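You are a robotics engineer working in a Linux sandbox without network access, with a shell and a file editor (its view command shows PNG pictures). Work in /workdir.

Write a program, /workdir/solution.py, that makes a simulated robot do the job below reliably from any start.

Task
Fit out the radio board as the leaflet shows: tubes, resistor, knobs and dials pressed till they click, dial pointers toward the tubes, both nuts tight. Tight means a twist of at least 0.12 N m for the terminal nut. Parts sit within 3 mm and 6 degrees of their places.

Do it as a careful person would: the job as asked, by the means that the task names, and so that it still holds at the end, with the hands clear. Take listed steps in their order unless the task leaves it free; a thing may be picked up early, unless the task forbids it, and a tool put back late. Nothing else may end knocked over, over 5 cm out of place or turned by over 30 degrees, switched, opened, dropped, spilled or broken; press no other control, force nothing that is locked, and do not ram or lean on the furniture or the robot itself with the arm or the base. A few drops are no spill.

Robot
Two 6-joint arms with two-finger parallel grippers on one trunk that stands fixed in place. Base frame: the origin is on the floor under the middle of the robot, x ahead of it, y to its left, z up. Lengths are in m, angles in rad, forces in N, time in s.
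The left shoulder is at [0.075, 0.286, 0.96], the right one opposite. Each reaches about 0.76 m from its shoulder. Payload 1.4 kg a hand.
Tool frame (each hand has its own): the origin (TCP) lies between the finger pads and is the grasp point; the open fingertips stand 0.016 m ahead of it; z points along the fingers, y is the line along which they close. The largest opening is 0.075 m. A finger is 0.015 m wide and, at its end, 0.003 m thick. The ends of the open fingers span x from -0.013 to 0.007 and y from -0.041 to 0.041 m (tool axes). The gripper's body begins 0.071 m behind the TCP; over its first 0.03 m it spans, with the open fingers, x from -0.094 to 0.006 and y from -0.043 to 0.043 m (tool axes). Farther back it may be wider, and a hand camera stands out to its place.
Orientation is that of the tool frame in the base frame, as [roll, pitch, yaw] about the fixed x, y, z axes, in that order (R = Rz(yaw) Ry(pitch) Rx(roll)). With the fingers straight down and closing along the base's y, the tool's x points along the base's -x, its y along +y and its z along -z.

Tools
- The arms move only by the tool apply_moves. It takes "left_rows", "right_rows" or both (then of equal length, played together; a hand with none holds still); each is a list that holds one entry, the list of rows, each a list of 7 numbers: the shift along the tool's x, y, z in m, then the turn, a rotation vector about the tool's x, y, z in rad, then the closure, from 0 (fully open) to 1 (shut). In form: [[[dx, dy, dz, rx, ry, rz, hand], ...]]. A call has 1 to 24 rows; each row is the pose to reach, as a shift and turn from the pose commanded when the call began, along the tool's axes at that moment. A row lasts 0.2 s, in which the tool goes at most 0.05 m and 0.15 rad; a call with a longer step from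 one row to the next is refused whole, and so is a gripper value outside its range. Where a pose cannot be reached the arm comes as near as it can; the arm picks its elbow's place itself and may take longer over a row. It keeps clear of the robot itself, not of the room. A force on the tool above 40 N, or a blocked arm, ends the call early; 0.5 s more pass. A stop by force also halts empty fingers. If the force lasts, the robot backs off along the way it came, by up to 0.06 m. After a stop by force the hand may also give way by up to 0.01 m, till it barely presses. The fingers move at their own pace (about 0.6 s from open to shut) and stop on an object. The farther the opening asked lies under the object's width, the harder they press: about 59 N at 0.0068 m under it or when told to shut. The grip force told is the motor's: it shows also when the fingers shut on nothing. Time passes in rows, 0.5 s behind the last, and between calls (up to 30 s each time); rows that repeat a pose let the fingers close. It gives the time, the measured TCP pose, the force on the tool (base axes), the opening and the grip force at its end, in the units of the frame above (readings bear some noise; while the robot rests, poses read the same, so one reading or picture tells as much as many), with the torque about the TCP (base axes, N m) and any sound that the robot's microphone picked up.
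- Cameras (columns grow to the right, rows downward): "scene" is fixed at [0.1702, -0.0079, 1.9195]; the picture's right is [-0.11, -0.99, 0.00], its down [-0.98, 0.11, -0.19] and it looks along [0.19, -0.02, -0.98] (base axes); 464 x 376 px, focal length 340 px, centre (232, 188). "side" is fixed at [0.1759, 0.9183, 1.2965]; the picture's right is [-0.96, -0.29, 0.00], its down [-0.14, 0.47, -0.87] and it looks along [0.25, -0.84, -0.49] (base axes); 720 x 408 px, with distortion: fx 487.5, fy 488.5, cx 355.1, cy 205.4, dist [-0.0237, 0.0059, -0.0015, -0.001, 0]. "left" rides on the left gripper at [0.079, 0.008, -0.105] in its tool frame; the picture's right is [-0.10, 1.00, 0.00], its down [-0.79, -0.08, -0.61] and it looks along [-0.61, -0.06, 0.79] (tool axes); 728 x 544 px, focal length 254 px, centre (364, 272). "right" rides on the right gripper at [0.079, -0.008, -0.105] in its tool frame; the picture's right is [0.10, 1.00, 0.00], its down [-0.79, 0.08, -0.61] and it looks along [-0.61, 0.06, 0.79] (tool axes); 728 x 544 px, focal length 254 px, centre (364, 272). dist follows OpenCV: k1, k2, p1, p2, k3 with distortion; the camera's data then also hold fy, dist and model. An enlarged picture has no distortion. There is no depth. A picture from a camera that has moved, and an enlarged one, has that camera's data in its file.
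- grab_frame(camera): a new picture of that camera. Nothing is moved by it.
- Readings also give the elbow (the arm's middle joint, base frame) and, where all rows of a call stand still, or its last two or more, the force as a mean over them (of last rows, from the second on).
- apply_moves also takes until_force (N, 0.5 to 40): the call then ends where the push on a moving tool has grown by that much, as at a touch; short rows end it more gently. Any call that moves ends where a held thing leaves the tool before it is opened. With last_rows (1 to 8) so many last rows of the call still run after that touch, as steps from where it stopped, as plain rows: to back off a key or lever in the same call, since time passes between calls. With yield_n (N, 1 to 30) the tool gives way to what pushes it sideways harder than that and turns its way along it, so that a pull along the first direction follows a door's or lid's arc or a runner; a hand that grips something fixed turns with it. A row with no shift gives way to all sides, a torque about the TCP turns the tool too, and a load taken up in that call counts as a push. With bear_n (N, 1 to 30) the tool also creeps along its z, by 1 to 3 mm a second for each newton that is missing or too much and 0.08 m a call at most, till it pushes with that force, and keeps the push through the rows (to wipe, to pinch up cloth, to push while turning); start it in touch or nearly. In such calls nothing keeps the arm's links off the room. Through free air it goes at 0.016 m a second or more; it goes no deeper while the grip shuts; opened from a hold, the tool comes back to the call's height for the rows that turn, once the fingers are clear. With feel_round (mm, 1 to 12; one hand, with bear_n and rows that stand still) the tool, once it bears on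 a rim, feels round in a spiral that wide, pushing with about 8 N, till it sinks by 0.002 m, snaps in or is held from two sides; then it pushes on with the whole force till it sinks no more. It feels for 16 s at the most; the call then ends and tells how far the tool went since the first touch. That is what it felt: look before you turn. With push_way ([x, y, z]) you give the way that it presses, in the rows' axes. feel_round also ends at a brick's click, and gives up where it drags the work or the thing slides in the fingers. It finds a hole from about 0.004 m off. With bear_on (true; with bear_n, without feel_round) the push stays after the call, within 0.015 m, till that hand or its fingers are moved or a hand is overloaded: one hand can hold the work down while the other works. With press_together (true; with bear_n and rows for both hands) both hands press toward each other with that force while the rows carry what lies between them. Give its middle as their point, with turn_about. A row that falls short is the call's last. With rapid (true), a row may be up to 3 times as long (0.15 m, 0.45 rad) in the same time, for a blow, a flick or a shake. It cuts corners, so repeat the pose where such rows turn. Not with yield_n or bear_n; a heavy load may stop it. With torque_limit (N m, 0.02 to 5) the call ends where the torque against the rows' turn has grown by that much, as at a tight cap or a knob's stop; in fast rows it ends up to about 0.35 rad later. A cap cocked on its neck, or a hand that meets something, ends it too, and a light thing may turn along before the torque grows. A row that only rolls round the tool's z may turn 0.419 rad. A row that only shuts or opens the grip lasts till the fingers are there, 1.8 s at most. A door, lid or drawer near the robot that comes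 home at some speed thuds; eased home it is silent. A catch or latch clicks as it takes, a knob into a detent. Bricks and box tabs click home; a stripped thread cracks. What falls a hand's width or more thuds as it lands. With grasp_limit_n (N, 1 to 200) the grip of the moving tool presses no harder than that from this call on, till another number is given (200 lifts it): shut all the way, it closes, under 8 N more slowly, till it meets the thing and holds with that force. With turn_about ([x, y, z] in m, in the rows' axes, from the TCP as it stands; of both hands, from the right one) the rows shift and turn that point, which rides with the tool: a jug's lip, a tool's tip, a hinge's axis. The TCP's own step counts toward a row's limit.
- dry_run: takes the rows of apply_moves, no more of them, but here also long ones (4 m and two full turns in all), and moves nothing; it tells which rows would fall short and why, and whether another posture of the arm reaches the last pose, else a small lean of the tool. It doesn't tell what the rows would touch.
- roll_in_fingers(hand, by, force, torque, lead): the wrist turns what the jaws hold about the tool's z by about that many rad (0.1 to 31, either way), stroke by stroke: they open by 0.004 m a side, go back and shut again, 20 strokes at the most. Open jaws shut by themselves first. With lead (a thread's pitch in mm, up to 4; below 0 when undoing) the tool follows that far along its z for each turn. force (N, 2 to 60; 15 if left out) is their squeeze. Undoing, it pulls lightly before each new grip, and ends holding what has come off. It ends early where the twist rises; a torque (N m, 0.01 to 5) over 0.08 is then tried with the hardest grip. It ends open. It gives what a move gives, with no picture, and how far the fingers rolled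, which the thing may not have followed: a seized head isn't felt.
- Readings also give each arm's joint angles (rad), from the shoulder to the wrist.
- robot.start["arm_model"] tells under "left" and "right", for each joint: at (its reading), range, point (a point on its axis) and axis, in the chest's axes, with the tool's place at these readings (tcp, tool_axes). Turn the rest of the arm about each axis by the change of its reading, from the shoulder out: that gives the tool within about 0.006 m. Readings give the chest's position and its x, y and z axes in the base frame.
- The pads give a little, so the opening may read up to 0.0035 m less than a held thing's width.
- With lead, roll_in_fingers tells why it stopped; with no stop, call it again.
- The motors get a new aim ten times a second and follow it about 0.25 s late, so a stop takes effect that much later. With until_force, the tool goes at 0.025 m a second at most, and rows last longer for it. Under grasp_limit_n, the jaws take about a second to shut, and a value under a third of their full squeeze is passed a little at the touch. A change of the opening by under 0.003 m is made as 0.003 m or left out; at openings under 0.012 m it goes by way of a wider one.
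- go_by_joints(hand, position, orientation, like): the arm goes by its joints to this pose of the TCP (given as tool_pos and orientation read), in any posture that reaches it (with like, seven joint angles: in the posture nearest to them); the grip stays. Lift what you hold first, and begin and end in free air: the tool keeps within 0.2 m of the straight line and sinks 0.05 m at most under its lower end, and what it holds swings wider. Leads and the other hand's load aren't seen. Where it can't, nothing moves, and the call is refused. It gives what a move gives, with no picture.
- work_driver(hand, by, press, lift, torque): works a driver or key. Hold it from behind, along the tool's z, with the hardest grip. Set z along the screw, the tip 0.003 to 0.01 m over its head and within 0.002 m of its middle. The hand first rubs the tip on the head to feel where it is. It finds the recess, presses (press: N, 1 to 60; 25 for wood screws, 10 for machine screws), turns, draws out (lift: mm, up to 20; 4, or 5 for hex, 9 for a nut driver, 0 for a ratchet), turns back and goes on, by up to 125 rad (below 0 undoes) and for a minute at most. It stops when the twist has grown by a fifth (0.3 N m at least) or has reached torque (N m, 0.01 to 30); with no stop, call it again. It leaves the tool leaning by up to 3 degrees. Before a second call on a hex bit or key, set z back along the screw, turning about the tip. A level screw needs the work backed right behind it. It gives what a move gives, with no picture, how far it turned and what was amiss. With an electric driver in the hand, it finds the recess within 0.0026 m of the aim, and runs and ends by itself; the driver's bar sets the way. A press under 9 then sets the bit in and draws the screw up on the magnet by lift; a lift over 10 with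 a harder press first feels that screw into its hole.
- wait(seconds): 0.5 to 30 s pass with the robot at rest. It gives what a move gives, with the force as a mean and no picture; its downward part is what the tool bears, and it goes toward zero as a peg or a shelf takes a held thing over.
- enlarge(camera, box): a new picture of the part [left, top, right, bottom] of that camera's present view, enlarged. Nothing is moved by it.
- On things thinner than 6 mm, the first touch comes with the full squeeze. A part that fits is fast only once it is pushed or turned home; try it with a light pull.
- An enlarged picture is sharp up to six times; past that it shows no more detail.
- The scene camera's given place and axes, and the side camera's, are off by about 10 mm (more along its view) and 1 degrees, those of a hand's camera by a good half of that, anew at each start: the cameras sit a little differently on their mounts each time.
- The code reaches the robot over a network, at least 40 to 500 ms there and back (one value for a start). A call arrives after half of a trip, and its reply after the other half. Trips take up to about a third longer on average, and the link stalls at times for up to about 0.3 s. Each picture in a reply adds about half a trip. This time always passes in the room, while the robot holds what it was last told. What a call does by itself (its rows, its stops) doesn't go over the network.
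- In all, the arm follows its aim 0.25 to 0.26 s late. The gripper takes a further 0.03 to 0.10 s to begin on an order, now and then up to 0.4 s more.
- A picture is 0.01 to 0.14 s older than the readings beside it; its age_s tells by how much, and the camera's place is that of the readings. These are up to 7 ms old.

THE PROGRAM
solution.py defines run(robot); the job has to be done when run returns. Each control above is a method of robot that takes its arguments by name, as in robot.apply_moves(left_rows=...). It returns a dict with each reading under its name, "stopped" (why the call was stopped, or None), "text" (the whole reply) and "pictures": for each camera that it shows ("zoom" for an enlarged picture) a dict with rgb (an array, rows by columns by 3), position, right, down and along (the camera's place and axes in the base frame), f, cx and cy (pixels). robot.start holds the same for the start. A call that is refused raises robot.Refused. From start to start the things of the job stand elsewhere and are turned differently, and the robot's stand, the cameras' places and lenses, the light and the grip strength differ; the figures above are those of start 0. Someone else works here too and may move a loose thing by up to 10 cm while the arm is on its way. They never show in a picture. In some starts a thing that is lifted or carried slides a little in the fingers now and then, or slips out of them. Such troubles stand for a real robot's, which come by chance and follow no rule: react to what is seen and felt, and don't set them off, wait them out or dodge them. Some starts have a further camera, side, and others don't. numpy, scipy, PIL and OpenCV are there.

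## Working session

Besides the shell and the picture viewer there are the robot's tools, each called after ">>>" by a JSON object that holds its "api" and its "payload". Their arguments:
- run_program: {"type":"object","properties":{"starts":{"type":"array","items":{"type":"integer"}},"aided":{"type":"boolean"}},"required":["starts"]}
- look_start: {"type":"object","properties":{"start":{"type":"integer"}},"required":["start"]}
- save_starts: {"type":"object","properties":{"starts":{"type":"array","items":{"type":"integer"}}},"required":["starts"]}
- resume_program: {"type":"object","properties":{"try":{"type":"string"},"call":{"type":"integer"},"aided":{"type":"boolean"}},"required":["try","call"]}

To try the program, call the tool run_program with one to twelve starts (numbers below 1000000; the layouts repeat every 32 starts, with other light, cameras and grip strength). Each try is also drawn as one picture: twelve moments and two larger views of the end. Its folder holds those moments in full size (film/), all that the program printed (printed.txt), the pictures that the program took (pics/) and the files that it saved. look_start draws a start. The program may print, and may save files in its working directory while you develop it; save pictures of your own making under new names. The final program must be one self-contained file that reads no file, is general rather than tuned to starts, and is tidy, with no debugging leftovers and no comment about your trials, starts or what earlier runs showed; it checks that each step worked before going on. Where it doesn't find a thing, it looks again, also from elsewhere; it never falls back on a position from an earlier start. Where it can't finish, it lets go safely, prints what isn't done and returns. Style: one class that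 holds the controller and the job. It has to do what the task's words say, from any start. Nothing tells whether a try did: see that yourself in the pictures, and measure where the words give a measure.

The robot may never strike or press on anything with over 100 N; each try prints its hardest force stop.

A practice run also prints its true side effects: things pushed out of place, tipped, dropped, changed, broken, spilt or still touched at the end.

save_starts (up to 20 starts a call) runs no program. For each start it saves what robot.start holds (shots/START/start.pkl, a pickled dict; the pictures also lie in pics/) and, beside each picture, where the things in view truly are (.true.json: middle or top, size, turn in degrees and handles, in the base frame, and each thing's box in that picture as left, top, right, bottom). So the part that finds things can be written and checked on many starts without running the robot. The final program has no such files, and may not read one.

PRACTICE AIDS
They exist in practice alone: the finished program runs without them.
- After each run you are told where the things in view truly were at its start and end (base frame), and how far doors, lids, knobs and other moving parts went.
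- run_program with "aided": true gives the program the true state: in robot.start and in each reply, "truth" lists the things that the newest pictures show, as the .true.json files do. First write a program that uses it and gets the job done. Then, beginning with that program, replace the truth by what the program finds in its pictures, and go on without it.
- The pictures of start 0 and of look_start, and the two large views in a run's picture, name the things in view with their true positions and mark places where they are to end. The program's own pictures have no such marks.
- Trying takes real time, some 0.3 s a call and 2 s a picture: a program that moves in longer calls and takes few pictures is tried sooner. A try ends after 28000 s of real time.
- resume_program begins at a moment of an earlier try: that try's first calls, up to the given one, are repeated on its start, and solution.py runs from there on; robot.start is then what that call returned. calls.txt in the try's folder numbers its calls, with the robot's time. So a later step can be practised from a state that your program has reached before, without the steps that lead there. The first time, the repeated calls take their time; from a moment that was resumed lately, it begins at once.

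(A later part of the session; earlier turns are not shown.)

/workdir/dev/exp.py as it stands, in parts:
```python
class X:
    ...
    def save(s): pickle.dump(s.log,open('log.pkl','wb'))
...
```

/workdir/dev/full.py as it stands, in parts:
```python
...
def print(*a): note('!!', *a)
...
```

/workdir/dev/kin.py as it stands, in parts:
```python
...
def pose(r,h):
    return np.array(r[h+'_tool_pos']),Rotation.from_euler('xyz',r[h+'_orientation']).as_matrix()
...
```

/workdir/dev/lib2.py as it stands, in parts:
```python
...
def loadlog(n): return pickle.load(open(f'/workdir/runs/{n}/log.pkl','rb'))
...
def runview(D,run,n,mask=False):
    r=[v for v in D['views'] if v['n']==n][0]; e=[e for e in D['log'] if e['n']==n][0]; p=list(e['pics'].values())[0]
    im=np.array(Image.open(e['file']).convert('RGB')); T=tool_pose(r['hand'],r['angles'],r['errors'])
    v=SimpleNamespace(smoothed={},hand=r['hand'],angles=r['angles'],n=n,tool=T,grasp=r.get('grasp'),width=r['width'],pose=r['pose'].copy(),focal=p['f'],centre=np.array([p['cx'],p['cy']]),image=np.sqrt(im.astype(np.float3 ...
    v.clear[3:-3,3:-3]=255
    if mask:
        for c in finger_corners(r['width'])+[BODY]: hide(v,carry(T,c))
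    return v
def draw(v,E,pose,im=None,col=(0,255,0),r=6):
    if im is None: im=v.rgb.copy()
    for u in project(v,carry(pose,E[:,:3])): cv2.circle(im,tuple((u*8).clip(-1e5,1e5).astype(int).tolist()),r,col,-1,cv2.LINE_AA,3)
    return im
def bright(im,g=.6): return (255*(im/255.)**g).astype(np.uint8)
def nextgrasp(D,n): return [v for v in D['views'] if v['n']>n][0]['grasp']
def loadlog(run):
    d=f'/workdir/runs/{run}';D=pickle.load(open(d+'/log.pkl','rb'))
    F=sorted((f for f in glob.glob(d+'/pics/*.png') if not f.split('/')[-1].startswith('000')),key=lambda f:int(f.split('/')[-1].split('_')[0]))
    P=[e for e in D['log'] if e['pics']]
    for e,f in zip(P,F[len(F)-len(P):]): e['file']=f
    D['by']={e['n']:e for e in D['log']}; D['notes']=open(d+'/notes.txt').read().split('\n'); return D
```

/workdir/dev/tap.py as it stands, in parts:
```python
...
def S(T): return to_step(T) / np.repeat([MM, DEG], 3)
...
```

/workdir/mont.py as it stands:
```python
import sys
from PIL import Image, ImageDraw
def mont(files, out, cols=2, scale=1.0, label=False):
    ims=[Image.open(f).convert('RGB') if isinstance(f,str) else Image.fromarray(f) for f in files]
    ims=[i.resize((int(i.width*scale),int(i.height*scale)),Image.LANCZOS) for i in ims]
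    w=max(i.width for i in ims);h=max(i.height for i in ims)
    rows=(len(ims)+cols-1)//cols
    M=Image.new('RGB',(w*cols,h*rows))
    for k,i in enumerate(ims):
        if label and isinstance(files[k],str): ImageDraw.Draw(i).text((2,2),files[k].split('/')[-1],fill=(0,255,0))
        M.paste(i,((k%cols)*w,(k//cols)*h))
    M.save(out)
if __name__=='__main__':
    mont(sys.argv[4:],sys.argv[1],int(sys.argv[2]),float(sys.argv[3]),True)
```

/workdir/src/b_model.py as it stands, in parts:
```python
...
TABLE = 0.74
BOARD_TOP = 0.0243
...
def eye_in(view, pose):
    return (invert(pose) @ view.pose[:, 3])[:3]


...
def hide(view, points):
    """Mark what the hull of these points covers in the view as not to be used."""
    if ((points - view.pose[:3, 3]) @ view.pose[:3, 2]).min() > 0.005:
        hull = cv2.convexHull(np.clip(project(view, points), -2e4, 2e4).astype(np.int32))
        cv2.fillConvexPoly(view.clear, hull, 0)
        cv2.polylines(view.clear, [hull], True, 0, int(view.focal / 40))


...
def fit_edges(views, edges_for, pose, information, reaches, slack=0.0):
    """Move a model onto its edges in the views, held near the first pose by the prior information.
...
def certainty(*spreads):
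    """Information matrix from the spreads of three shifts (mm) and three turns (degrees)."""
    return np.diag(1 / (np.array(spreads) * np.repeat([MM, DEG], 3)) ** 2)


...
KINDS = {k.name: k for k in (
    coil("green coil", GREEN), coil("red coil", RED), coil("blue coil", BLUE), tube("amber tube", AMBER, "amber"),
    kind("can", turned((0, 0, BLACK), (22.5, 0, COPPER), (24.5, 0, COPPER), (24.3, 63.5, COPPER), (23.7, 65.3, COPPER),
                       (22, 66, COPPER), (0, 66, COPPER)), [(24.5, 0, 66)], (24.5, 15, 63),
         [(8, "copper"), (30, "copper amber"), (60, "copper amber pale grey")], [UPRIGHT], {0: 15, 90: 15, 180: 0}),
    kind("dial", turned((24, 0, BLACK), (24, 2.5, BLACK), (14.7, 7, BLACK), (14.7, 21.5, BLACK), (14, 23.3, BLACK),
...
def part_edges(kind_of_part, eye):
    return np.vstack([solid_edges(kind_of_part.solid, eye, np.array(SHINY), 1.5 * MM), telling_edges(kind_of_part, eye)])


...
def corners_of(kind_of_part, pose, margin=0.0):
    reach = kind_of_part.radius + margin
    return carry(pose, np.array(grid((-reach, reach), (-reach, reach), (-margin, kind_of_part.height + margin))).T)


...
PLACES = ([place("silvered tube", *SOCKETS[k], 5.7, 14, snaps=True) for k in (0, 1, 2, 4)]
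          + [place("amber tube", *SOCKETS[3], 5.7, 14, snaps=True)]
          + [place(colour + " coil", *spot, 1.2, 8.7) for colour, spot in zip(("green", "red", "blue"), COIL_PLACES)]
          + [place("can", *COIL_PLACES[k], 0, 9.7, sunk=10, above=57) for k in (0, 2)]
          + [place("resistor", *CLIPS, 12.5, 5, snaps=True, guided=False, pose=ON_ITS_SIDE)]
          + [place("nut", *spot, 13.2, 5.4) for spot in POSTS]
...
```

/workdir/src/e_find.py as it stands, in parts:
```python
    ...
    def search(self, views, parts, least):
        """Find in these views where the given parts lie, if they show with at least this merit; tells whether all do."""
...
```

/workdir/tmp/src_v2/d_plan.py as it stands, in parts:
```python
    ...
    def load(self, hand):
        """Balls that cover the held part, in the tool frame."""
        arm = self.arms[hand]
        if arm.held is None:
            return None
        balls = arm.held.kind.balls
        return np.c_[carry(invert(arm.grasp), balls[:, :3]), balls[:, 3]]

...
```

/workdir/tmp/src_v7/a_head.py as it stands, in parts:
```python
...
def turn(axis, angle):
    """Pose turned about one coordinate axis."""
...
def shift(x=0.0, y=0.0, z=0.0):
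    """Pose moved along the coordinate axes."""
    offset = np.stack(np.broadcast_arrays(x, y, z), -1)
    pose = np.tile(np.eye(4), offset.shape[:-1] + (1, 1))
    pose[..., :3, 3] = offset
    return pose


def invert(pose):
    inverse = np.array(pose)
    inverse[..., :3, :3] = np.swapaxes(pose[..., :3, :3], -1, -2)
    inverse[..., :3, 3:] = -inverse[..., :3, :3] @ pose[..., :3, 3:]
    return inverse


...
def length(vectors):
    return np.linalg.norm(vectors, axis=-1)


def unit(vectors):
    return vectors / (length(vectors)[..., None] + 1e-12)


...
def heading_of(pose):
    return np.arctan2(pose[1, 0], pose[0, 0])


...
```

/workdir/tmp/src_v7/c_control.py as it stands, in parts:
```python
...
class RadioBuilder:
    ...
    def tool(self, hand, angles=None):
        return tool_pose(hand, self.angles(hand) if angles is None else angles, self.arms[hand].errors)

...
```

```bash
cd /workdir && cat src/c_control.py; cat mk.sh; cat tmp/u12.py; cat tmp/u13.py; cat dev/nts.py
```

```text
class Failed(Exception):
    """A step did not work out."""


class Stopped(Failed):
    """The robot ended a move early."""


class RadioBuilder:
    """Controller of both arms and the job they do."""

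    def __init__(self, robot):
        self.robot = robot
        self.reply = robot.start
        self.random = np.random.default_rng(0)
        self.arms = {hand: SimpleNamespace(
            errors=NO_ERRORS, target=self.angles(hand), aim=None, sense=np.zeros(6), told_offsets=[],
            force=FREE, width=OPENING, held=None, grasp=None, first_grasp=None) for hand in SIDE}
        self.sounds = []
        self.sightings = []
        self.board_history = []
        self.parts = [SimpleNamespace(kind=spot.kind, place=spot, pose=None, last_seen=None, seated=False, done=False)
                      for spot in PLACES]
        self.walls, self.racks, self.reserved = [], [], []
        self.table = self.doubt = self.scene = self.scene_pose = self.arrivals = None
        self.board_lost = True

    # Kinematics

    @property
    def board(self):
        x, y, yaw = self.board_history[-1]
        return shift(x, y, TABLE + BOARD_TOP) @ turn(Z, yaw)

    def angles(self, hand):
        q, mirror = self.reply[hand + "_joint angles"], -SIDE[hand]
        return np.array([mirror * q[0], q[1], q[3], q[4], mirror * (q[5] - np.pi / 2), mirror * q[6]])

    def tool(self, hand, angles=None):
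        return tool_pose(hand, self.angles(hand) if angles is None else angles, self.arms[hand].errors)

    def solve(self, hand, pose):
        """Motor angles that truly bring the tool to the pose; NaN where it is out of reach."""
        errors = self.arms[hand].errors
        angles = solve_chain(invert(foot_pose(hand, errors)) @ pose) - errors[:6]
        angles = angles - errors[6:12] * weight_torques(angles)
        return np.where(((angles > LOWEST) & (angles < HIGHEST)).all(-1)[..., None], angles, np.nan)

    # Motion

    def reset_aim(self, hand):
        """Give the arm a known command again; rows are relative to it. Failing that, it is where it stands."""
        arm = self.arms[hand]
        pose = tool_pose(hand, arm.target, NO_ERRORS)
        with suppress(self.robot.Refused):
            self.reply = self.robot.go_by_joints(hand=hand, position=pose[:3, 3].tolist(),
                                                 orientation=Rotation.from_matrix(pose[:3, :3]).as_euler("xyz").tolist())
        arm.aim, arm.sense = arm.target, np.zeros(6)

    def send(self, hand, aims):
        """Command these motor angles one after the other, in rows that the robot takes."""
        arm = self.arms[hand]
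        rows = [arm.aim]
        for aim in aims:
            poses = chain(np.linspace(rows[-1], aim, 11))[-1]
            steps = 10 * to_step(invert(poses[:-1]) @ poses[1:])
            sweep = max(length(steps[:, :3]).max() / 0.048, length(steps[:, 3:]).max() / 0.145,
                        abs((aim - rows[-1]) / JOINT_STEP).max())
            share = np.linspace(0, 1, 2 + (sweep > 1) * int(1.35 * sweep))[1:, None]
            rows += list(rows[-1] + (aim - rows[-1]) * (share + share ** 2 * (3 - 2 * share) * 2) / 3)
        for first in range(1, len(rows), 24):
            steps = to_step(invert(chain(arm.aim)[-1]) @ chain(np.array(rows[first:first + 24]))[-1])
            closure = np.full(len(steps), np.clip(1 - arm.width / OPENING, 0, 1))
            self.reply = self.robot.apply_moves(**{hand + "_rows": [np.c_[steps, closure].tolist()]})
            arm.aim = rows[first + len(steps) - 1]
            self.sounds.append(self.reply.get("heard"))
            if self.reply["stopped"] or "out of reach" in self.reply["text"]:
                arm.aim, arm.target, arm.force = None, self.angles(hand), FREE
                raise Stopped(self.reply["stopped"] or "the arm falls short")

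    def play(self, hand, path, force=FREE):
        """Follow motor angles, leading each joint by its friction and by what it gives under a growing push."""
        arm, aims = self.arms[hand], []
        if arm.aim is None:
            self.reset_aim(hand)
        point = np.r_[middle_of(arm.held.kind, invert(arm.grasp)) if arm.held else FINGERTIP, 1]
        for target, push in zip(path, np.linspace(arm.force, force, len(path) + 1)[1:]):
            arm.sense = np.clip(arm.sense + (target - arm.target) / (0.1 * DEG), -1, 1)
            arm.target, frames = target, chain(target)
            give = joint_torques(frames, (frames[-1] @ point)[:3], push) / STIFFNESS
            aims.append(target + FRICTION_LAG * arm.sense + give)
        arm.force = force
        self.send(hand, aims)

    def ease_in(self, hand, pose, onward):
        """Creep up to a pose as if on the way onward, so that friction holds each joint back alike every time."""
        arm = self.arms[hand]
        angles, farther = self.line(hand, pose, pose)[-1], self.line(hand, pose, onward)[-1]
        arm.target, arm.sense, arm.force = angles, np.where(farther - angles > -0.03 * DEG, 1.0, -1.0), FREE
        self.send(hand, [angles + arm.sense * (FRICTION_LAG - share * RUN_UP) for share in (1, 1, 0.6, 0.35, 0.18, 0.07, 0)])

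    def line(self, hand, start, end, spacing=8 * MM):
        """Motor angles along a straight move of the tool; near full reach, where the joints race, in smaller steps."""
        step, ends = to_step(invert(start) @ end), self.solve(hand, np.array([start, end]))
        bend = np.nan_to_num(ends[1, 2] - ends[0, 2])
        count = int(max(length(step[:3]) / spacing, length(step[3:]) / 0.1, abs(bend) / (4 * spacing))) + 1
        path = self.solve(hand, start @ to_pose(np.linspace(0, 1, count + 1)[1:, None] * step))
        if np.isnan(path).any():
            raise Failed("the way leads out of reach")
        return path

    # Looking

    def camera(self, hand, angles=None):
        return self.tool(hand, angles) @ camera_mount(hand, self.arms[hand].errors)

    def look(self, hand, points=None, box=None):
        """A view from a hand's camera, enlarged to just hold the given points."""
        arm, lens = self.arms[hand], self.robot.start["pictures"][hand]
        size = np.array(lens["rgb"].shape[1::-1])
        if points is not None:
            whole = SimpleNamespace(pose=self.camera(hand), focal=lens["f"], centre=np.array([lens["cx"], lens["cy"]]))
            pixels = np.clip(project(whole, points), 0, size)
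            span = size * np.clip((np.ptp(pixels, axis=0) / size).max(), 1 / 6, 1)
            corner = np.clip((pixels.min(0) + pixels.max(0) - span) / 2, 0, size - span)
            box = np.r_[corner, corner + span]
        if box is None:
            picture = self.robot.grab_frame(camera=hand)["pictures"][hand]
        else:
            picture = self.robot.enlarge(camera=hand, box=np.round(box, 2).tolist())["pictures"]["zoom"]
        view = to_view(picture)
        # The told camera pose gives steadier motor angles than their readings, but for an offset.
        told = view.pose @ invert(MOUNT[hand])
        arm.told_offsets.append((told - tool_pose(hand, self.angles(hand), NO_ERRORS))[:3, 3])
        angles = solve_chain(invert(foot_pose(hand, NO_ERRORS)) @ shift(*-np.mean(arm.told_offsets[-20:], 0)) @ told)
        view.hand, view.angles = hand, self.angles(hand) if np.isnan(angles).any() else angles
        view.pose = self.camera(hand, view.angles)
        return view

    def hide_hand(self, view):
        for corners in finger_corners(self.reply[view.hand + "_width"]) + [BODY]:
            hide(view, carry(self.tool(view.hand, view.angles), corners))
        return view

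    # Calibration

    def move_board(self, pose):
        """Take the board to lie at this pose from now on, with the parts that sit on it."""
        seated = [(part, invert(self.board) @ part.pose) for part in self.parts if part.seated and part.pose is not None]
        self.board_history.append(np.r_[pose[:2, 3], heading_of(pose)])
        self.board_lost = False
        for part, seat in seated:
            part.pose = self.board @ seat

    def remember_board(self, view, fit):
        """Keep a sighting of the board, weighed by what its edges tell and by the joints' play."""
        nudged = self.camera(view.hand, view.angles + np.eye(6) * 0.08 * DEG)
        play = to_step(invert(fit.pose) @ view.pose @ invert(nudged) @ fit.pose)
        spread = (np.linalg.inv(fit.information + certainty(50, 50, 50, 20, 20, 20)) + play.T @ play
                  + np.linalg.inv(certainty(0.2, 0.2, 0.2, 0.04, 0.04, 0.04)))
        self.sightings.append((view.hand, view.angles, invert(fit.pose) @ view.pose,
                               np.linalg.inv(np.linalg.cholesky(spread)), len(self.board_history) - 1))

    def calibrate(self):
        """Fit both arms' errors and the board's places to all sightings."""
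        groups = {hand: [np.array(column) for column in zip(*[s[1:] for s in self.sightings if s[0] == hand])]
                  for hand in SIDE}

        def misfit(values):
            scaled, places = values[:48].reshape(2, 24), values[48:].reshape(-1, 3)
            boards = shift(places[:, 0], places[:, 1], TABLE + BOARD_TOP) @ turn(Z, places[:, 2])
            misses = [scaled.ravel()]
            for hand, errors in zip(SIDE, scaled * ARM_SPREAD):
                if groups[hand]:
                    angles, seen, weight, place = groups[hand]
                    cameras = tool_pose(hand, angles, errors) @ camera_mount(hand, errors)
                    misses.append((weight @ to_step(seen @ invert(cameras) @ boards[place])[..., None]).ravel())
            return np.concatenate(misses)

        guess = np.concatenate([arm.errors / ARM_SPREAD for arm in self.arms.values()] + self.board_history)
        values = least_squares(misfit, guess, loss="soft_l1", f_scale=2.5, x_scale="jac", ftol=1e-4).x
        for arm, scaled in zip(self.arms.values(), values[:48].reshape(2, 24)):
            arm.errors = scaled * ARM_SPREAD
        self.board_history = list(values[48:].reshape(-1, 3))

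    def sight_board(self, hand, points=None, box=None):
        """Look for the board and use what is seen for the calibration."""
        view = self.hide_hand(self.look(hand, points, box))
        fit = search_board(view, ([self.board] if self.board_history else []) + spot_board(view)[:3])
        note('sight', hand, fit and (fit.share, fit.count))
        if fit:
            if self.board_lost:
                self.move_board(fit.pose)
            self.remember_board(view, fit)
            self.calibrate()
        return fit

    def calibration_poses(self, hand, count):
        """Very different postures, high over the table, that all see the board."""
        draw, many = self.random.uniform, 4000
        x, y = self.board[0, 3] + draw(-0.2, 0.08, many), self.board[1, 3] + draw(-0.25, 0.25, many)
        tools = shift(x, y, draw(0.9, 0.99, many)) @ pointing(
            outward(hand, x, y) + draw(-1.2, 1.2, many), draw(-0.1, 0.9, many), draw(-1.8, 1.8, many))
        angles = self.solve(hand, tools)
        marks = carry(invert(tools @ MOUNT[hand]) @ self.board, np.array([(u, v, 10) for _, u, v in FIXTURES]) * MM)
        across, down = abs(marks[..., 0] / marks[..., 2]), marks[..., 1] / marks[..., 2]
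        seen = (across < 1.3) & (down > -1) & (down < np.minimum(0.35, 2 * across - 0.2)) & (length(marks) < 0.33)
        high = carry(tools, hand_balls(0)[:, :3])[..., 2].min(1) > 0.875
        angles = angles[((seen & (marks[..., 2] > 0)).mean(1) > 0.7) & high & (x > 0.27) & (x < 0.55)
                        & (abs(y) < 0.26) & (angles[:, 2] > 0.6) & ~np.isnan(angles).any(1)]
        chosen = [self.arms[hand].target]
        for limit in [1.0] + [np.inf] * (count - 1):
            novelty = length((angles[:, None] - np.array(chosen)) * (2, 1.5, 1, 1, 1, 0.7)).min(1)
            chosen.append(angles[np.argmax(novelty * (novelty < limit))])
        return chosen[1:]

    def overlook_board(self, hand):
        """Look for the board from high above until it shows."""
        side = SIDE[hand]
        for x, y, heading in ((0.36, 0.08, -0.2), (0.3, 0.0, -0.3), (0.38, 0.14, -0.6), (0.3, 0.16, 0.0)):
            self.play(hand, [self.solve(hand, shift(x, y * side, 0.98) @ pointing(heading * side, 0.12))])
            if self.sight_board(hand, box=(80, 0, 648, 424)):
                return
        raise Failed("the board is not to be seen")

    def calibrate_arm(self, hand):
        self.overlook_board(hand)
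        for angles in self.calibration_poses(hand, 6):
            self.play(hand, [angles])
            self.sight_board(hand, carry(self.board, np.array(grid((-0.17, 0.17), (-0.09, 0.09), (0,))).T))
        self.play(hand, [PARKED])
#!/bin/bash
# mk.sh NAME [checkpoint.pkl]
cd /workdir; cat src/[a-y]_*.py dev/tap.py > solution.py
python - "$2" >> solution.py <<'P'
import sys,base64,zlib
print('CHECKPOINT =',repr(base64.b64encode(zlib.compress(open(sys.argv[1],'rb').read())).decode() if sys.argv[1] else ''))
P
cat "dev/$1.py" >> solution.py; python -m py_compile solution.py
import glob,re,collections
H=collections.defaultdict(list); seqs=collections.defaultdict(list)
for d in sorted(glob.glob('/workdir/runs/03[13]_*')):
    L=open(d+'/notes.txt').read().split('\n'); name=''; cur=None
    for l in L:
        if ' == ' in l: name=[w for w in ('coil','tube','can','resistor','nut','knob','dial') if w in l]; name=name[0] if name else ''
        if ' insert ' in l: cur=[d[-7:].replace('art','')+':'+l.split()[0],' '.join(l.split()[3:8:2])]; seqs[name].append(cur)
        m=re.search(r'probe \[(\S+) (\S+) (\S+)\]',l)
        if m: H[name].append(float(m[3])); cur.append(m[3])
for k,v in H.items():
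    c=collections.Counter(round(x) for x in v); print(k,len(seqs[k]),len(v),' '.join(f'{z}:{c[z]}' for z in sorted(c)))
for k in seqs:
    for s in seqs[k]:
        if len(s)>5: print(k,s[0],'|',s[1],'|',*s[2:])
import glob,re,collections,pickle,numpy as np
R=collections.defaultdict(list)
E=dict(tube=9.5,coil=5.9,knob=7.2,dial=7.2,nut=2.9,can=6.6)
for d in sorted(glob.glob('/workdir/runs/03[13]_*')):
    L=open(d+'/notes.txt').read().split('\n'); name=''; cur=None
    yaw=pickle.load(open(sorted(glob.glob(d+'/ck_*'))[0],'rb'))['board_history'][-1][2]
    for l in L:
        if ' == ' in l: name=[w for w in ('coil','tube','can','resistor','nut','knob','dial') if w in l]; name=name[0] if name else ''
        if ' insert ' in l: w=l.split(); lean,h,cam=float(w[3]),np.radians(float(w[5])),float(w[7]); k=0
        m=re.search(r'probe \[(\S+) (\S+) (\S+)\]',l)
        if m and name in E:
            k+=1
            if float(m[3])<E[name]:
                c=(float(m[1])+1j*float(m[2]))*np.exp(1j*(yaw-h)); R[name].append((cam,k,c.real,c.imag))
for n,v in R.items():
    v=np.array(v)
    for lo,hi in ((-90,0),(0,30),(30,45),(45,55),(55,90)):
        s=v[(v[:,0]>lo)&(v[:,0]<=hi)]
        if len(s): print(n,lo,hi,len(s),'probes %.1f'%s[:,1].mean(),'along %.1f±%.1f across %.1f±%.1f'%(s[:,2].mean(),s[:,2].std(),s[:,3].mean(),s[:,3].std()), [f'{a:.1f},{b:.1f}' for _,k,a,b in s if k>2])
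import sys,re
run,a,b=sys.argv[1],int(sys.argv[2]),int(sys.argv[3]); skip=sys.argv[4] if len(sys.argv)>4 else '^$'
for l in open(f'/workdir/runs/{run}/notes.txt'):
    m=re.match(r'(\d+) ',l)
    if m and a<=int(m[1])<=b and not re.search(skip,l): print(l.rstrip()[:140])
```

```bash
cd /workdir && python tmp/u12.py; python tmp/u13.py
```

```text
tube 127 183 -2:1 2:25 3:12 4:14 5:17 6:21 7:6 8:15 9:10 10:13 11:5 12:9 13:11 14:17 15:2 16:4 18:1
coil 72 125 0:8 1:32 2:15 3:10 4:3 5:2 8:2 9:36 10:15 11:2
can 44 52 -4:2 -3:2 -2:6 -1:17 0:10 1:6 2:4 4:1 5:1 6:2 7:1
resistor 22 26 2:3 3:10 4:9 5:2 6:2
nut 36 42 -2:2 -1:2 0:16 1:15 2:1 5:2 6:4
knob 34 36 0:3 1:4 2:3 3:3 4:5 5:5 6:8 7:3 9:2
dial 33 40 0:5 1:8 2:9 3:2 4:4 5:4 6:1 9:1 10:4 11:2
tube st67:239 | 55 -29 55 | 10.4 13.2 13.1 12.8 13.1 9.2
tube st77:358 | 55 -47 55 | 8.2 14.0 13.9 12.0 13.9 10.2 17.7
tube st80:106 | 60 20 60 | 9.6 14.2 14.2 14.1 14.1 14.1 8.5
tube st81:220 | 46 23 -46 | 16.1 15.6 14.4 16.0 13.8
tube t107:241 | 61 -63 61 | 10.6 11.3 13.4 11.2 13.0 12.7 14.9
tube t112:112 | 64 -57 64 | 10.1 9.7 12.2 11.6 13.2 12.9 8.9
tube st98:306 | 59 -48 59 | 14.2 12.5 14.2 14.1 14.2 5.4
tube st99:279 | 53 -30 53 | 13.0 9.9 12.5 13.9 15.5 11.0 11.7
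coil st64:324 | 47 55 47 | 9.3 7.9 9.2 9.4 9.3 9.3 8.8
coil st71:399 | 35 -50 35 | 9.6 9.6 9.8 9.6 1.0
coil st77:611 | 46 12 46 | 9.2 9.2 9.2 9.0 0.7
coil st82:461 | 43 -24 43 | 9.4 9.3 8.2 9.4 9.4 9.4 9.4
can st77:771 | 47 -12 47 | 0.7 2.3 5.8 5.7 6.8 1.5 4.7
dial t103:882 | 43 -43 43 | 10.5 10.5 10.4 10.5 10.7 2.0
tube -90 0 13 probes 1.2 along -1.2±0.7 across -0.2±1.2 ['-2.8,1.4']
tube 0 30 7 probes 1.0 along 0.1±0.6 across 0.1±0.6 []
tube 30 45 5 probes 1.0 along 0.5±0.5 across -0.4±0.3 []
tube 45 55 6 probes 1.8 along 2.7±4.9 across 0.2±0.5 ['3.9,0.2']
tube 55 90 90 probes 1.3 along 0.3±0.9 across 0.1±0.4 ['2.1,0.2', '0.3,-0.0', '-0.9,0.1', '2.4,-0.2']
coil -90 0 4 probes 1.2 along 1.2±0.6 across -0.5±0.3 []
coil 0 30 6 probes 1.2 along -2.1±0.4 across -0.0±0.4 []
coil 30 45 32 probes 1.7 along -2.1±0.4 across -0.4±0.5 ['-1.4,-0.9', '-1.5,-0.5', '-2.1,-0.9', '-1.8,-0.3']
coil 45 55 19 probes 1.8 along -2.0±0.5 across -0.1±0.6 ['-2.4,-0.8', '-1.7,-0.8']
coil 55 90 9 probes 1.1 along -2.4±0.4 across -0.2±0.6 []
can -90 0 4 probes 1.0 along -0.4±0.5 across 0.5±0.8 []
can 0 30 4 probes 1.0 along 0.5±0.4 across 0.1±0.2 []
can 30 45 26 probes 1.0 along 0.3±0.4 across 0.2±0.4 []
can 45 55 16 probes 2.2 along 1.2±0.6 across 0.0±0.6 ['1.1,0.1', '1.7,-1.6', '2.0,0.3', '1.9,-0.6']
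can 55 90 1 probes 1.0 along 1.2±0.0 across 0.2±0.0 []
nut -90 0 4 probes 1.0 along -0.2±0.3 across 0.7±0.1 []
nut 0 30 7 probes 1.0 along 0.1±0.7 across 0.0±0.2 []
nut 30 45 23 probes 1.3 along -0.2±0.6 across 0.3±0.4 ['-1.2,1.0']
nut 45 55 2 probes 1.0 along -0.5±0.5 across 0.2±0.1 []
knob -90 0 3 probes 1.0 along -0.5±0.4 across -0.5±0.0 []
knob 0 30 2 probes 1.0 along 0.6±0.2 across 0.6±0.0 []
knob 30 45 26 probes 1.1 along -0.1±0.6 across 0.1±0.3 []
knob 45 55 2 probes 1.0 along -0.8±0.6 across -0.2±0.1 []
dial -90 0 4 probes 1.0 along -0.2±0.2 across -0.2±0.3 []
dial 0 30 17 probes 1.1 along 0.4±1.0 across 0.2±0.4 []
dial 30 45 10 probes 1.6 along -0.4±0.9 across -0.0±0.4 ['1.8,-0.1']
dial 45 55 2 probes 1.0 along -0.5±0.9 across 0.4±0.2 []
```

```bash
cd /workdir && grep -n -E "probe|align|insert|does not" runs/033_start99/notes.txt | head -70 | cut -c1-130
```

```text
42:96 insert lean 24 to -19 cam 24 tilt 0
45:100  align [0.8 -3.7 -0.8] [0.2 -0.6 0.0]
48:102  align [-1.1 -0.9 -1.6] [-0.1 -0.4 -0.0]
51:104  align [-0.8 -0.7 -0.4] [-0.1 -0.1 -0.0]
54:106  align [1.1 0.6 0.6] [0.1 0.2 -0.0]
57:108  align [0.4 -0.5 0.1] [-0.1 0.1 0.0]
60:111  probe [0.4 0.3 7.1] (2.80 -1.00 1.00) (None None)
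75:132 insert lean 59 to 28 cam 59 tilt 1
78:137  align [1.7 -3.1 -2.2] [-0.4 -0.5 -0.0]
81:139  align [-0.6 -2.0 -2.7] [0.0 -0.5 0.0]
84:141  align [-0.4 0.1 0.5] [0.0 0.0 -0.0]
87:144  probe [-0.4 0.1 5.8] (-1.10 1.20 1.90) (None None)
116:187 insert lean 61 to 1 cam 61 tilt -1
119:192  align [0.8 -6.0 -3.5] [0.1 -0.6 0.0]
122:194  align [0.0 0.2 0.9] [-0.2 0.2 0.0]
125:197  probe [-0.1 2.1 6.2] (2.80 -3.60 1.10) (None None)
167:279 insert lean 53 to -30 cam 53 tilt 0
170:284  align [-0.4 -4.4 -3.8] [-0.5 -1.1 -0.0]
173:286  align [-1.6 -1.1 -2.6] [-0.4 -0.1 -0.0]
176:288  align [0.9 1.3 2.6] [0.1 0.4 -0.0]
179:290  align [-0.7 -0.6 -0.3] [0.3 -0.0 0.0]
182:293  probe [-0.1 -0.4 13.0] (1.70 -1.50 3.60) (None None)
185:296  align [0.3 0.0 1.3] [0.3 0.2 -0.0]
188:299  probe [1.5 1.5 9.9] (-0.90 2.30 3.60) (None None)
191:302  align [1.1 0.6 1.4] [0.1 0.3 -0.0]
194:304  align [-0.3 0.5 -0.7] [-0.0 -0.0 -0.0]
197:307  probe [0.4 0.5 12.5] (0.90 -2.40 2.70) (None None)
200:310  align [-1.6 0.4 -1.8] [-0.2 -0.1 -0.0]
203:312  align [0.3 0.3 -0.4] [0.0 -0.2 0.0]
206:315  probe [-1.0 -1.4 13.9] (0.40 -1.80 4.60) (None None)
209:318  align [1.1 -0.5 -0.5] [0.4 -0.3 0.0]
212:320  align [-0.7 -0.1 -1.5] [-0.3 0.0 0.0]
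215:323  probe [-2.8 -2.4 15.5] (1.30 -2.50 4.40) (None None)
218:326  align [-3.3 -1.5 2.3] [-0.4 -0.0 -0.0]
221:328  align [0.1 -0.4 -1.9] [-0.0 0.2 0.0]
224:331  probe [0.1 -0.3 11.0] (-0.60 0.20 2.50) (None None)
227:334  align [-1.5 -1.4 -0.9] [0.1 0.2 -0.0]
230:336  align [-0.8 -0.0 0.3] [-0.1 0.1 0.0]
233:339  probe [2.7 2.6 11.7] (0.80 -1.60 4.20) (None None)
234:340 !! silvered tube: it does not go into its place
250:364 insert lean 43 to -46 cam 43 tilt 1
253:368  align [-1.8 -3.9 -3.5] [-0.1 -1.0 -0.0]
256:370  align [1.0 -0.1 -1.1] [0.3 0.2 -0.0]
259:372  align [-2.2 0.9 -1.1] [-0.1 -0.3 -0.0]
262:374  align [0.5 -1.0 1.5] [0.1 0.1 -0.0]
265:376  align [-0.4 -0.2 0.6] [0.0 -0.1 0.0]
268:379  probe [0.4 0.3 5.2] (-0.60 1.40 2.00) (None None)
295:420 insert lean 60 to 4 cam 60 tilt 0
298:425  align [1.6 -5.1 -4.3] [0.0 -1.0 -0.0]
301:427  align [-0.8 0.9 1.1] [-0.3 0.4 0.0]
304:429  align [-1.1 0.1 -0.5] [-0.1 0.1 0.0]
307:431  align [-0.3 0.1 0.0] [0.0 -0.0 0.0]
310:434  probe [-0.5 -1.0 2.9] (1.20 -1.20 0.80) (None None)
325:456 insert lean 34 to 10 cam 34 tilt 0
328:460  align [1.7 -1.1 -0.4] [-0.4 0.1 -0.5]
331:462  align [1.7 0.4 -1.9] [0.0 -0.3 0.3]
334:464  align [1.2 -1.0 -1.4] [-0.4 0.0 -0.0]
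337:466  align [0.4 0.3 -0.4] [-0.0 -0.0 -0.1]
340:469  probe [-1.3 1.1 9.6] (0.80 3.20 5.70) (None None)
343:472  align [-0.8 0.5 0.4] [0.0 0.1 -0.0]
346:474  align [0.9 0.3 -2.4] [0.0 -0.2 -0.3]
349:476  align [-0.2 1.1 2.1] [0.1 0.1 0.3]
352:478  align [-0.3 0.8 0.8] [0.1 0.1 0.0]
355:481  probe [0.9 -2.5 1.0] (-5.90 -8.80 3.10) (None None)
374:509 insert lean 53 to -28 cam 53 tilt 0
377:513  align [2.3 -0.6 -1.3] [-0.5 0.0 -0.1]
380:515  align [1.0 -0.7 -2.1] [0.1 -0.3 0.3]
383:517  align [-1.0 -0.9 0.2] [-0.4 0.2 -0.2]
386:519  align [-0.5 0.2 -0.6] [-0.1 0.3 0.2]
389:522  probe [-1.2 1.1 8.8] (-0.20 -2.60 5.60) (None None)
```

```bash
cd /workdir && ls shots | head -30; python - <<'E'
import json,glob
f=sorted(glob.glob('/workdir/shots/0/pics/*.true.json'))
print(f)
d=json.load(open(f[0]))
for t in (d if isinstance(d,list) else d.get('things',d)):
    print(json.dumps(t)[:260])
E
cat dev/lib2.py | head -60
```

```text
0
1
10
100
101
102
103
104
105
106
107
108
109
11
110
111
112
113
114
115
12
13
14
15
16
17
18
19
2
3
['/workdir/shots/0/pics/000_left.true.json', '/workdir/shots/0/pics/000_right.true.json', '/workdir/shots/0/pics/000_scene.true.json', '/workdir/shots/0/pics/000_side.true.json']
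{"name": "radio board", "centre": [0.435, -0.05, 0.762], "size": [0.38, 0.2, 0.044], "yaw": -90.0, "tilt": 0, "foot_top_z": [0.74, 0.784], "box": [166, 210, 428, 334]}
{"name": "green coil", "centre": [0.608, -0.25, 0.768], "size": [0.03, 0.03, 0.056], "yaw": -116.0, "tilt": 0, "foot_top_z": [0.74, 0.796]}
{"name": "red coil", "centre": [0.596, -0.031, 0.768], "size": [0.03, 0.03, 0.056], "yaw": 5.0, "tilt": 0, "foot_top_z": [0.74, 0.796], "box": [334, 338, 351, 369]}
{"name": "blue coil", "centre": [0.399, -0.43, 0.768], "size": [0.03, 0.03, 0.056], "yaw": -20.0, "tilt": 0, "foot_top_z": [0.74, 0.796], "box": [59, 294, 105, 328]}
{"name": "copper shield can", "centre": [0.334, 0.409, 0.773], "size": [0.049, 0.049, 0.066], "yaw": -88.0, "tilt": 0, "foot_top_z": [0.74, 0.806], "box": [610, 149, 712, 207]}
{"name": "copper shield can", "centre": [0.39, 0.277, 0.773], "size": [0.049, 0.049, 0.066], "yaw": -152.0, "tilt": 0, "foot_top_z": [0.74, 0.806], "box": [499, 211, 562, 265]}
{"name": "silvered amplifier tube", "centre": [0.594, 0.052, 0.758], "size": [0.038, 0.038, 0.09], "yaw": -160.0, "tilt": 86, "foot_top_z": [0.732, 0.784], "box": [360, 332, 407, 353]}
{"name": "silvered amplifier tube", "centre": [0.3, 0.214, 0.758], "size": [0.038, 0.038, 0.09], "yaw": -92.0, "tilt": 86, "foot_top_z": [0.732, 0.784], "box": [454, 135, 511, 214]}
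{"name": "silvered amplifier tube", "centre": [0.46, 0.475, 0.758], "size": [0.038, 0.038, 0.09], "yaw": 54.0, "tilt": 86, "foot_top_z": [0.732, 0.784], "box": [618, 224, 702, 274]}
{"name": "amber detector tube", "centre": [0.666, 0.358, 0.758], "size": [0.038, 0.038, 0.09], "yaw": 30.0, "tilt": 86, "foot_top_z": [0.732, 0.784], "box": [531, 333, 569, 357]}
{"name": "silvered amplifier tube", "centre": [0.262, 0.037, 0.758], "size": [0.038, 0.038, 0.09], "yaw": -97.0, "tilt": 86, "foot_top_z": [0.732, 0.784], "box": [315, 131, 355, 210]}
{"name": "tuning dial", "centre": [0.605, -0.143, 0.752], "size": [0.048, 0.048, 0.024], "yaw": 125.0, "tilt": 0, "foot_top_z": [0.74, 0.764]}
{"name": "tuning dial", "centre": [0.413, -0.508, 0.752], "size": [0.048, 0.048, 0.024], "yaw": 104.0, "tilt": 0, "foot_top_z": [0.74, 0.764], "box": [46, 299, 74, 324]}
{"name": "rheostat knob", "centre": [0.67, -0.329, 0.75], "size": [0.025, 0.025, 0.02], "yaw": -115.0, "tilt": 0, "foot_top_z": [0.74, 0.759]}
{"name": "rheostat knob", "centre": [0.29, -0.475, 0.75], "size": [0.025, 0.025, 0.02], "yaw": -32.0, "tilt": 0, "foot_top_z": [0.74, 0.759], "box": [0, 243, 28, 263]}
{"name": "terminal nut", "centre": [0.725, -0.327, 0.746], "size": [0.023, 0.023, 0.013], "yaw": -146.0, "tilt": 0, "foot_top_z": [0.74, 0.753]}
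import glob
exec(''.join(open(f).read() for f in sorted(glob.glob('/workdir/src/[a-y]_*.py')))); exec(open('/workdir/dev/tap.py').read())
def qof(r,h):
    q,m=r[h+'_joint angles'],-SIDE[h]; return np.array([m*q[0],q[1],q[3],q[4],m*(q[5]-np.pi/2),m*q[6]])
def told(r,h):
    T=shift(*r[h+'_tool_pos']); T[:3,:3]=Rotation.from_euler('xyz',r[h+'_orientation']).as_matrix(); return T
def commands(D):
    cmd={}
    for e in D['log']:
        r,kw=e['reply'],e['kw']
        if e['name']=='go_by_joints':
            T=shift(*kw['position']); T[:3,:3]=Rotation.from_euler('xyz',kw['orientation']).as_matrix(); cmd[kw['hand']]=T
        if e['name']=='apply_moves':
            h='left' if 'left_rows' in kw else 'right'
            rows=cmd[h]@to_pose(np.array(kw[h+'_rows'][0])[:,:6]); cmd[h]=rows[-1]
            yield e,h,rows
def loadlog(n): return pickle.load(open(f'/workdir/runs/{n}/log.pkl','rb'))
import json,sys
from PIL import Image
sys.path.insert(0,'/workdir')
from mont import mont
def runview(D,run,n,mask=False):
    r=[v for v in D['views'] if v['n']==n][0]; e=[e for e in D['log'] if e['n']==n][0]; p=list(e['pics'].values())[0]
    im=np.array(Image.open(e['file']).convert('RGB')); T=tool_pose(r['hand'],r['angles'],r['errors'])
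    v=SimpleNamespace(smoothed={},hand=r['hand'],angles=r['angles'],n=n,tool=T,grasp=r.get('grasp'),width=r['width'],pose=r['pose'].copy(),focal=p['f'],centre=np.array([p['cx'],p['cy']]),image=np.sqrt(im.astype(np.float32)/255+.01),clear=np.zeros(im.shape[:2],np.uint8),rgb=im,rec=r)
    v.clear[3:-3,3:-3]=255
    if mask:
        for c in finger_corners(r['width'])+[BODY]: hide(v,carry(T,c))
    return v
def draw(v,E,pose,im=None,col=(0,255,0),r=6):
    if im is None: im=v.rgb.copy()
    for u in project(v,carry(pose,E[:,:3])): cv2.circle(im,tuple((u*8).clip(-1e5,1e5).astype(int).tolist()),r,col,-1,cv2.LINE_AA,3)
    return im
def bright(im,g=.6): return (255*(im/255.)**g).astype(np.uint8)
def nextgrasp(D,n): return [v for v in D['views'] if v['n']>n][0]['grasp']
def loadlog(run):
    d=f'/workdir/runs/{run}';D=pickle.load(open(d+'/log.pkl','rb'))
    F=sorted((f for f in glob.glob(d+'/pics/*.png') if not f.split('/')[-1].startswith('000')),key=lambda f:int(f.split('/')[-1].split('_')[0]))
    P=[e for e in D['log'] if e['pics']]
    for e,f in zip(P,F[len(F)-len(P):]): e['file']=f
    D['by']={e['n']:e for e in D['log']}; D['notes']=open(d+'/notes.txt').read().split('\n'); return D
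```

```bash
cd /workdir && cat > tmp/v1.py <<'E'
exec(open('/workdir/dev/lib2.py').read())
import re
ims=[];data=[]
for d in sorted(glob.glob('/workdir/runs/033_*')):
    run=d.split('/')[-1]; D=loadlog(run); name=''
    for i,l in enumerate(D['notes']):
        if ' == ' in l: name=re.search(r'== \d+ \(?(.*?)\)? t ',l)[1] if '(' in l else ''
        if ' insert ' in l: cam=float(l.split()[7])
        m=re.search(r'^(\d+) +probe \[(\S+) (\S+) (\S+)\]',l)
        if m and 'coil' in name and float(m[4])<2.2:
            data.append((run,int(m[1]),name,cam,[float(m[k]) for k in (2,3,4)],D['notes'][i-1],D['notes'][i-2]))
for x in data: print(x[:5])
pickle.dump(data,open('/workdir/tmp/coilprobes.pkl','wb'))
print(data[0][5:]); print([v for v in D['views']][50].keys())
E
python tmp/v1.py; cat dev/tap.py
```

```text
('033_start100', 582, 'red coil', 62.0, [1.6, -2.1, 2.0])
('033_start100', 623, 'blue coil', 53.0, [1.6, -0.7, 0.4])
('033_start101', 410, 'blue coil', 46.0, [-1.5, -0.5, 0.3])
('033_start103', 443, 'blue coil', 46.0, [-0.9, -1.2, 0.7])
('033_start104', 390, 'green coil', 50.0, [1.6, -0.9, 1.1])
('033_start104', 431, 'red coil', 35.0, [0.6, -2.1, 1.0])
('033_start104', 486, 'blue coil', 50.0, [1.6, -1.3, 1.1])
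('033_start107', 714, 'green coil', 57.0, [2.5, -0.1, 0.5])
('033_start107', 898, 'blue coil', 44.0, [-1.5, 0.0, 0.7])
('033_start109', 439, 'green coil', 60.0, [0.5, -2.8, 0.4])
('033_start109', 473, 'red coil', 47.0, [1.9, -1.8, 1.0])
('033_start109', 514, 'blue coil', 43.0, [0.8, -2.8, 1.3])
('033_start111', 409, 'red coil', 36.0, [0.5, -2.1, 2.0])
('033_start112', 393, 'green coil', 35.0, [1.8, -1.0, 1.0])
('033_start113', 380, 'green coil', 40.0, [1.9, -1.2, 0.9])
('033_start113', 455, 'blue coil', 33.0, [1.9, -1.2, 1.3])
('033_start97', 416, 'green coil', 48.0, [0.4, -2.5, 0.9])
('033_start97', 462, 'red coil', 49.0, [2.4, -1.3, 1.9])
('033_start97', 499, 'blue coil', 41.0, [1.9, -0.8, 1.0])
('033_start98', 474, 'green coil', 36.0, [0.7, -2.2, 1.5])
('033_start99', 481, 'green coil', 34.0, [0.9, -2.5, 1.0])
('033_start99', 542, 'red coil', 53.0, [-0.1, -1.9, 0.6])
('033_start99', 580, 'blue coil', 45.0, [-0.2, -2.2, 1.1])
('582   board [0.3 -1.7 -0.8 -0.1 -0.3 0.5] 0.60 171.60', '582   held [0.4 -0.0 -0.8 0.2 -0.1 -0.1] (0.75 0.74) 0')
dict_keys(['n', 'tag', 'hand', 'angles', 'pose', 'errors', 'width', 'target', 'grasp'])


import pickle, time, os, sys, base64, zlib, traceback
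np.set_printoptions(precision=2, suppress=True, linewidth=200)
def S(T): return to_step(T) / np.repeat([MM, DEG], 3)
class Tap:
    def __init__(s, robot):
        s._r = robot; s.start = robot.start; s.Refused = robot.Refused; s.n = 0; s.log = []; s.truth = robot.start.get('truth'); s.views = []; s.tag = ''
    def __getattr__(s, name):
        def call(**kw):
            s.n += 1
            r = getattr(s._r, name)(**kw)
            s.log.append(dict(n=s.n, name=name, kw=kw, tag=s.tag, reply={k: v for k, v in r.items() if k != 'pictures'},
                              pics={k: {a: b for a, b in p.items() if a != 'rgb'} for k, p in (r.get('pictures') or {}).items()}))
            if r.get('truth'): s.truth = r['truth']
            return r
        return call
def harness(robot):
    tap = Tap(robot); b = RadioBuilder.__new__(RadioBuilder)
    if CHECKPOINT:
        st = pickle.loads(zlib.decompress(base64.b64decode(CHECKPOINT)))
        tap.n = st.pop('n'); tap.start = dict(tap.start, pictures=st.pop('lens'))
        for p in tap.start['pictures'].values(): p['rgb'] = np.zeros(p.pop('shape'), np.uint8)
        b.__init__(tap); b.__dict__.update(st)
        for p, pl in zip(b.parts, PLACES): p.kind, p.place = pl.kind, pl
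    else: b.__init__(tap)
    look = b.look
    def logged(hand, *a, **kw):
        v = look(hand, *a, **kw)
        tap.views.append(dict(n=tap.n, tag=tap.tag, hand=hand, angles=v.angles, pose=v.pose, errors=b.arms[hand].errors, width=b.reply[hand + '_width'], target=b.arms[hand].target, grasp=b.arms[hand].grasp)); return v
    b.look = logged
    return tap, b
def state(tap, b):
    st = {k: v for k, v in b.__dict__.items() if k != 'robot' and not callable(v)}
    st['reply'] = {k: v for k, v in st['reply'].items() if k not in ('pictures', 'truth', 'arm_model')}
    st['n'] = tap.n; st['lens'] = {k: dict({a: c for a, c in p.items() if a != 'rgb'}, shape=p['rgb'].shape) for k, p in tap.start['pictures'].items()}
    for p in b.parts: p.kind = p.place = None
    data = pickle.dumps(st)
    for p, pl in zip(b.parts, PLACES): p.kind, p.place = pl.kind, pl
    return data
def checkpoint(tap, b, name=''):
    open(f'ck_{tap.n}.pkl', 'wb').write(state(tap, b))
    if name: print('checkpoint', name, tap.n)
def finish(tap, b):
    pickle.dump(dict(log=tap.log, views=tap.views, arms={h: SimpleNamespace(errors=a.errors) for h, a in b.arms.items()}, board=b.board_history, sightings=b.sightings), open('log.pkl', 'wb'))
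def describe(T):
    z = T[:3, 2]; return 'lean %.0f to %.0f cam %.0f tilt %.0f' % (np.arccos(-z[2]) / DEG, np.arctan2(z[1], z[0]) / DEG, np.arcsin(-T[2, 0]) / DEG, np.arcsin(T[2, 1]) / DEG)
def fmt(x):
    if isinstance(x, (float, np.floating)): return '%.2f' % x
    if isinstance(x, np.ndarray): return '[' + ' '.join('%.1f' % v for v in x.ravel()) + ']'
    if isinstance(x, dict): return ' '.join(k[0] + ':' + fmt(v) for k, v in x.items())
    if isinstance(x, (list, tuple)): return '(' + ' '.join(fmt(v) for v in x) + ')'
    return str(x)
NOTES = []; TAP = [None]
def note(*a):
    t = TAP[0]; NOTES.append((f'{t.n} ' if t else '') + ' '.join(fmt(x) for x in a))
```

```bash
cd /workdir && cat > tmp/v2.py <<'E'
exec(open('/workdir/dev/lib2.py').read())
data=pickle.load(open('/workdir/tmp/coilprobes.pkl','rb'))
ims=[];out=[]
for run,n,name,cam,miss,*_ in data:
    D=loadlog(run); v=runview(D,run,n); K=KINDS[name]
    g=nextgrasp(D,n); held=v.tool@invert(g)
    hb=[p for p in PLACES if p.kind is K][0].seat
    cks=sorted(glob.glob(f'/workdir/runs/{run}/ck_*'),key=lambda f:int(f.split('_')[-1][:-4]))
    ck=[f for f in cks if int(f.split('_')[-1][:-4])<=n][-1]; x,y,yaw=pickle.load(open(ck,'rb'))['board_history'][-1]
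    B=shift(x,y,TABLE+BOARD_TOP)@turn(Z,yaw)
    m=runview(D,run,n,True); hide(m,corners_of(K,held,0))
    fit=fit_edges([m],board_edges,B,certainty(3,3,2,.4,.4,.5),(6,3,1.5,.8,.5))
    true=fit.pose@hb
    true=true@turn(Z,heading_of(invert(true)@held))
    out.append((run,n,name,cam,held,true,fit.pose))
    d=invert(v.pose)[:3,:3]@(held-true)[:3,3]; e=invert(v.pose)@true@(0,0,.03,1); r=unit(e[:3])
    print(run,n,name,cam,'range %.0f'%(length(e[:3])*1e3),'along sight %.1f'%(d@r*1e3),'rest',(d-r*(d@r))*1e3, 'tilt',S(invert(true)@held)[3:], fit.share)
    if len(ims)<4 and n in (582,390,473,455):
        im=bright(v.rgb); im=draw(v,part_edges(K,eye_in(v,true)),true,im,(0,255,255),5); im=draw(v,part_edges(K,eye_in(v,held)),held,im,(255,0,255),5); ims.append(im)
pickle.dump(out,open('/workdir/tmp/coiltrue.pkl','wb'))
Image.fromarray(np.vstack([np.hstack(ims[:2]),np.hstack(ims[2:4])])).save('/workdir/tmp/m.png')
E
OMP_NUM_THREADS=1 python tmp/v2.py
```

```text
033_start100 582 red coil 62.0 range 132 along sight -2.6 rest [-0.37  1.96  0.31] tilt [ 0.42  0.37 -0.  ] 0.5017435422393961
033_start100 623 blue coil 53.0 range 132 along sight -1.6 rest [0.55 0.12 0.01] tilt [ 0.12  0.75 -0.  ] 0.4260939024242622
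033_start101 410 blue coil 46.0 range 145 along sight -1.3 rest [ 0.85  0.02 -0.  ] tilt [ 0.37 -0.67  0.  ] 0.5942556749271911
033_start103 443 blue coil 46.0 range 157 along sight -1.6 rest [-0.24  0.16  0.02] tilt [-0.1   0.26  0.  ] 0.5724440276218185
033_start104 390 green coil 50.0 range 143 along sight -1.9 rest [0.12 0.6  0.08] tilt [-0.39  0.49  0.  ] 0.4985969581722445
033_start104 431 red coil 35.0 range 147 along sight -2.4 rest [-0.6   0.08  0.02] tilt [ 0.36 -0.05  0.  ] 0.5297691785751132
033_start104 486 blue coil 50.0 range 143 along sight -1.9 rest [0.61 0.65 0.09] tilt [ 0.38  0.81 -0.  ] 0.408574588531467
033_start107 714 green coil 57.0 range 150 along sight -2.0 rest [-1.4   0.29  0.07] tilt [-0.05  0.61  0.  ] 0.5231092132619009
033_start107 898 blue coil 44.0 range 145 along sight -1.4 rest [0.86 0.2  0.04] tilt [ 0.11 -1.    0.  ] 0.48961697261534304
033_start109 439 green coil 60.0 range 147 along sight -2.7 rest [-0.59  0.16  0.04] tilt [-0.55  0.1   0.  ] 0.6122107375154119
033_start109 473 red coil 47.0 range 154 along sight -2.7 rest [0.22 0.23 0.04] tilt [ 0.28  0.51 -0.  ] 0.568195407265729
033_start109 514 blue coil 43.0 range 154 along sight -3.1 rest [-0.86  0.14  0.03] tilt [-0.  -0.3 -0. ] 0.5735111684138775
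033_start111 409 red coil 36.0 range 149 along sight -2.7 rest [-0.64  1.13  0.09] tilt [ 0.4   0.17 -0.  ] 0.5624848889139653
033_start112 393 green coil 35.0 range 150 along sight -2.3 rest [-0.11 -0.11 -0.02] tilt [ 0.09  0.56 -0.  ] 0.5346315897234435
033_start113 380 green coil 40.0 range 136 along sight -2.4 rest [ 0.15 -0.04 -0.01] tilt [ 0.26  1.06 -0.  ] 0.5074404726266927
033_start113 455 blue coil 33.0 range 135 along sight -2.7 rest [0.02 0.08 0.01] tilt [-0.34  0.22  0.  ] 0.4951451412311964
033_start97 416 green coil 48.0 range 153 along sight -2.7 rest [-0.64  0.16  0.05] tilt [ 0.13 -0.01  0.  ] 0.5999736137571245
033_start97 462 red coil 49.0 range 149 along sight -3.1 rest [0.14 1.26 0.19] tilt [-0.38  0.46  0.  ] 0.4949712923474796
033_start97 499 blue coil 41.0 range 152 along sight -2.2 rest [0.75 0.33 0.03] tilt [ 0.25  0.45 -0.  ] 0.42978609112896826
033_start98 474 green coil 36.0 range 136 along sight -2.8 rest [-0.53  0.32  0.08] tilt [-0.2  -0.31 -0.  ] 0.6003396937943137
033_start99 481 green coil 34.0 range 151 along sight -2.8 rest [-0.32 -0.11 -0.01] tilt [ 0.13  0.28 -0.  ] 0.5903949918834209
033_start99 542 red coil 53.0 range 147 along sight -1.9 rest [-0.62  0.3   0.04] tilt [ 0.05 -0.57  0.  ] 0.5820012987623673
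033_start99 580 blue coil 45.0 range 150 along sight -2.1 rest [-0.79  0.42  0.05] tilt [-0.17 -0.17 -0.  ] 0.580911804421022
```

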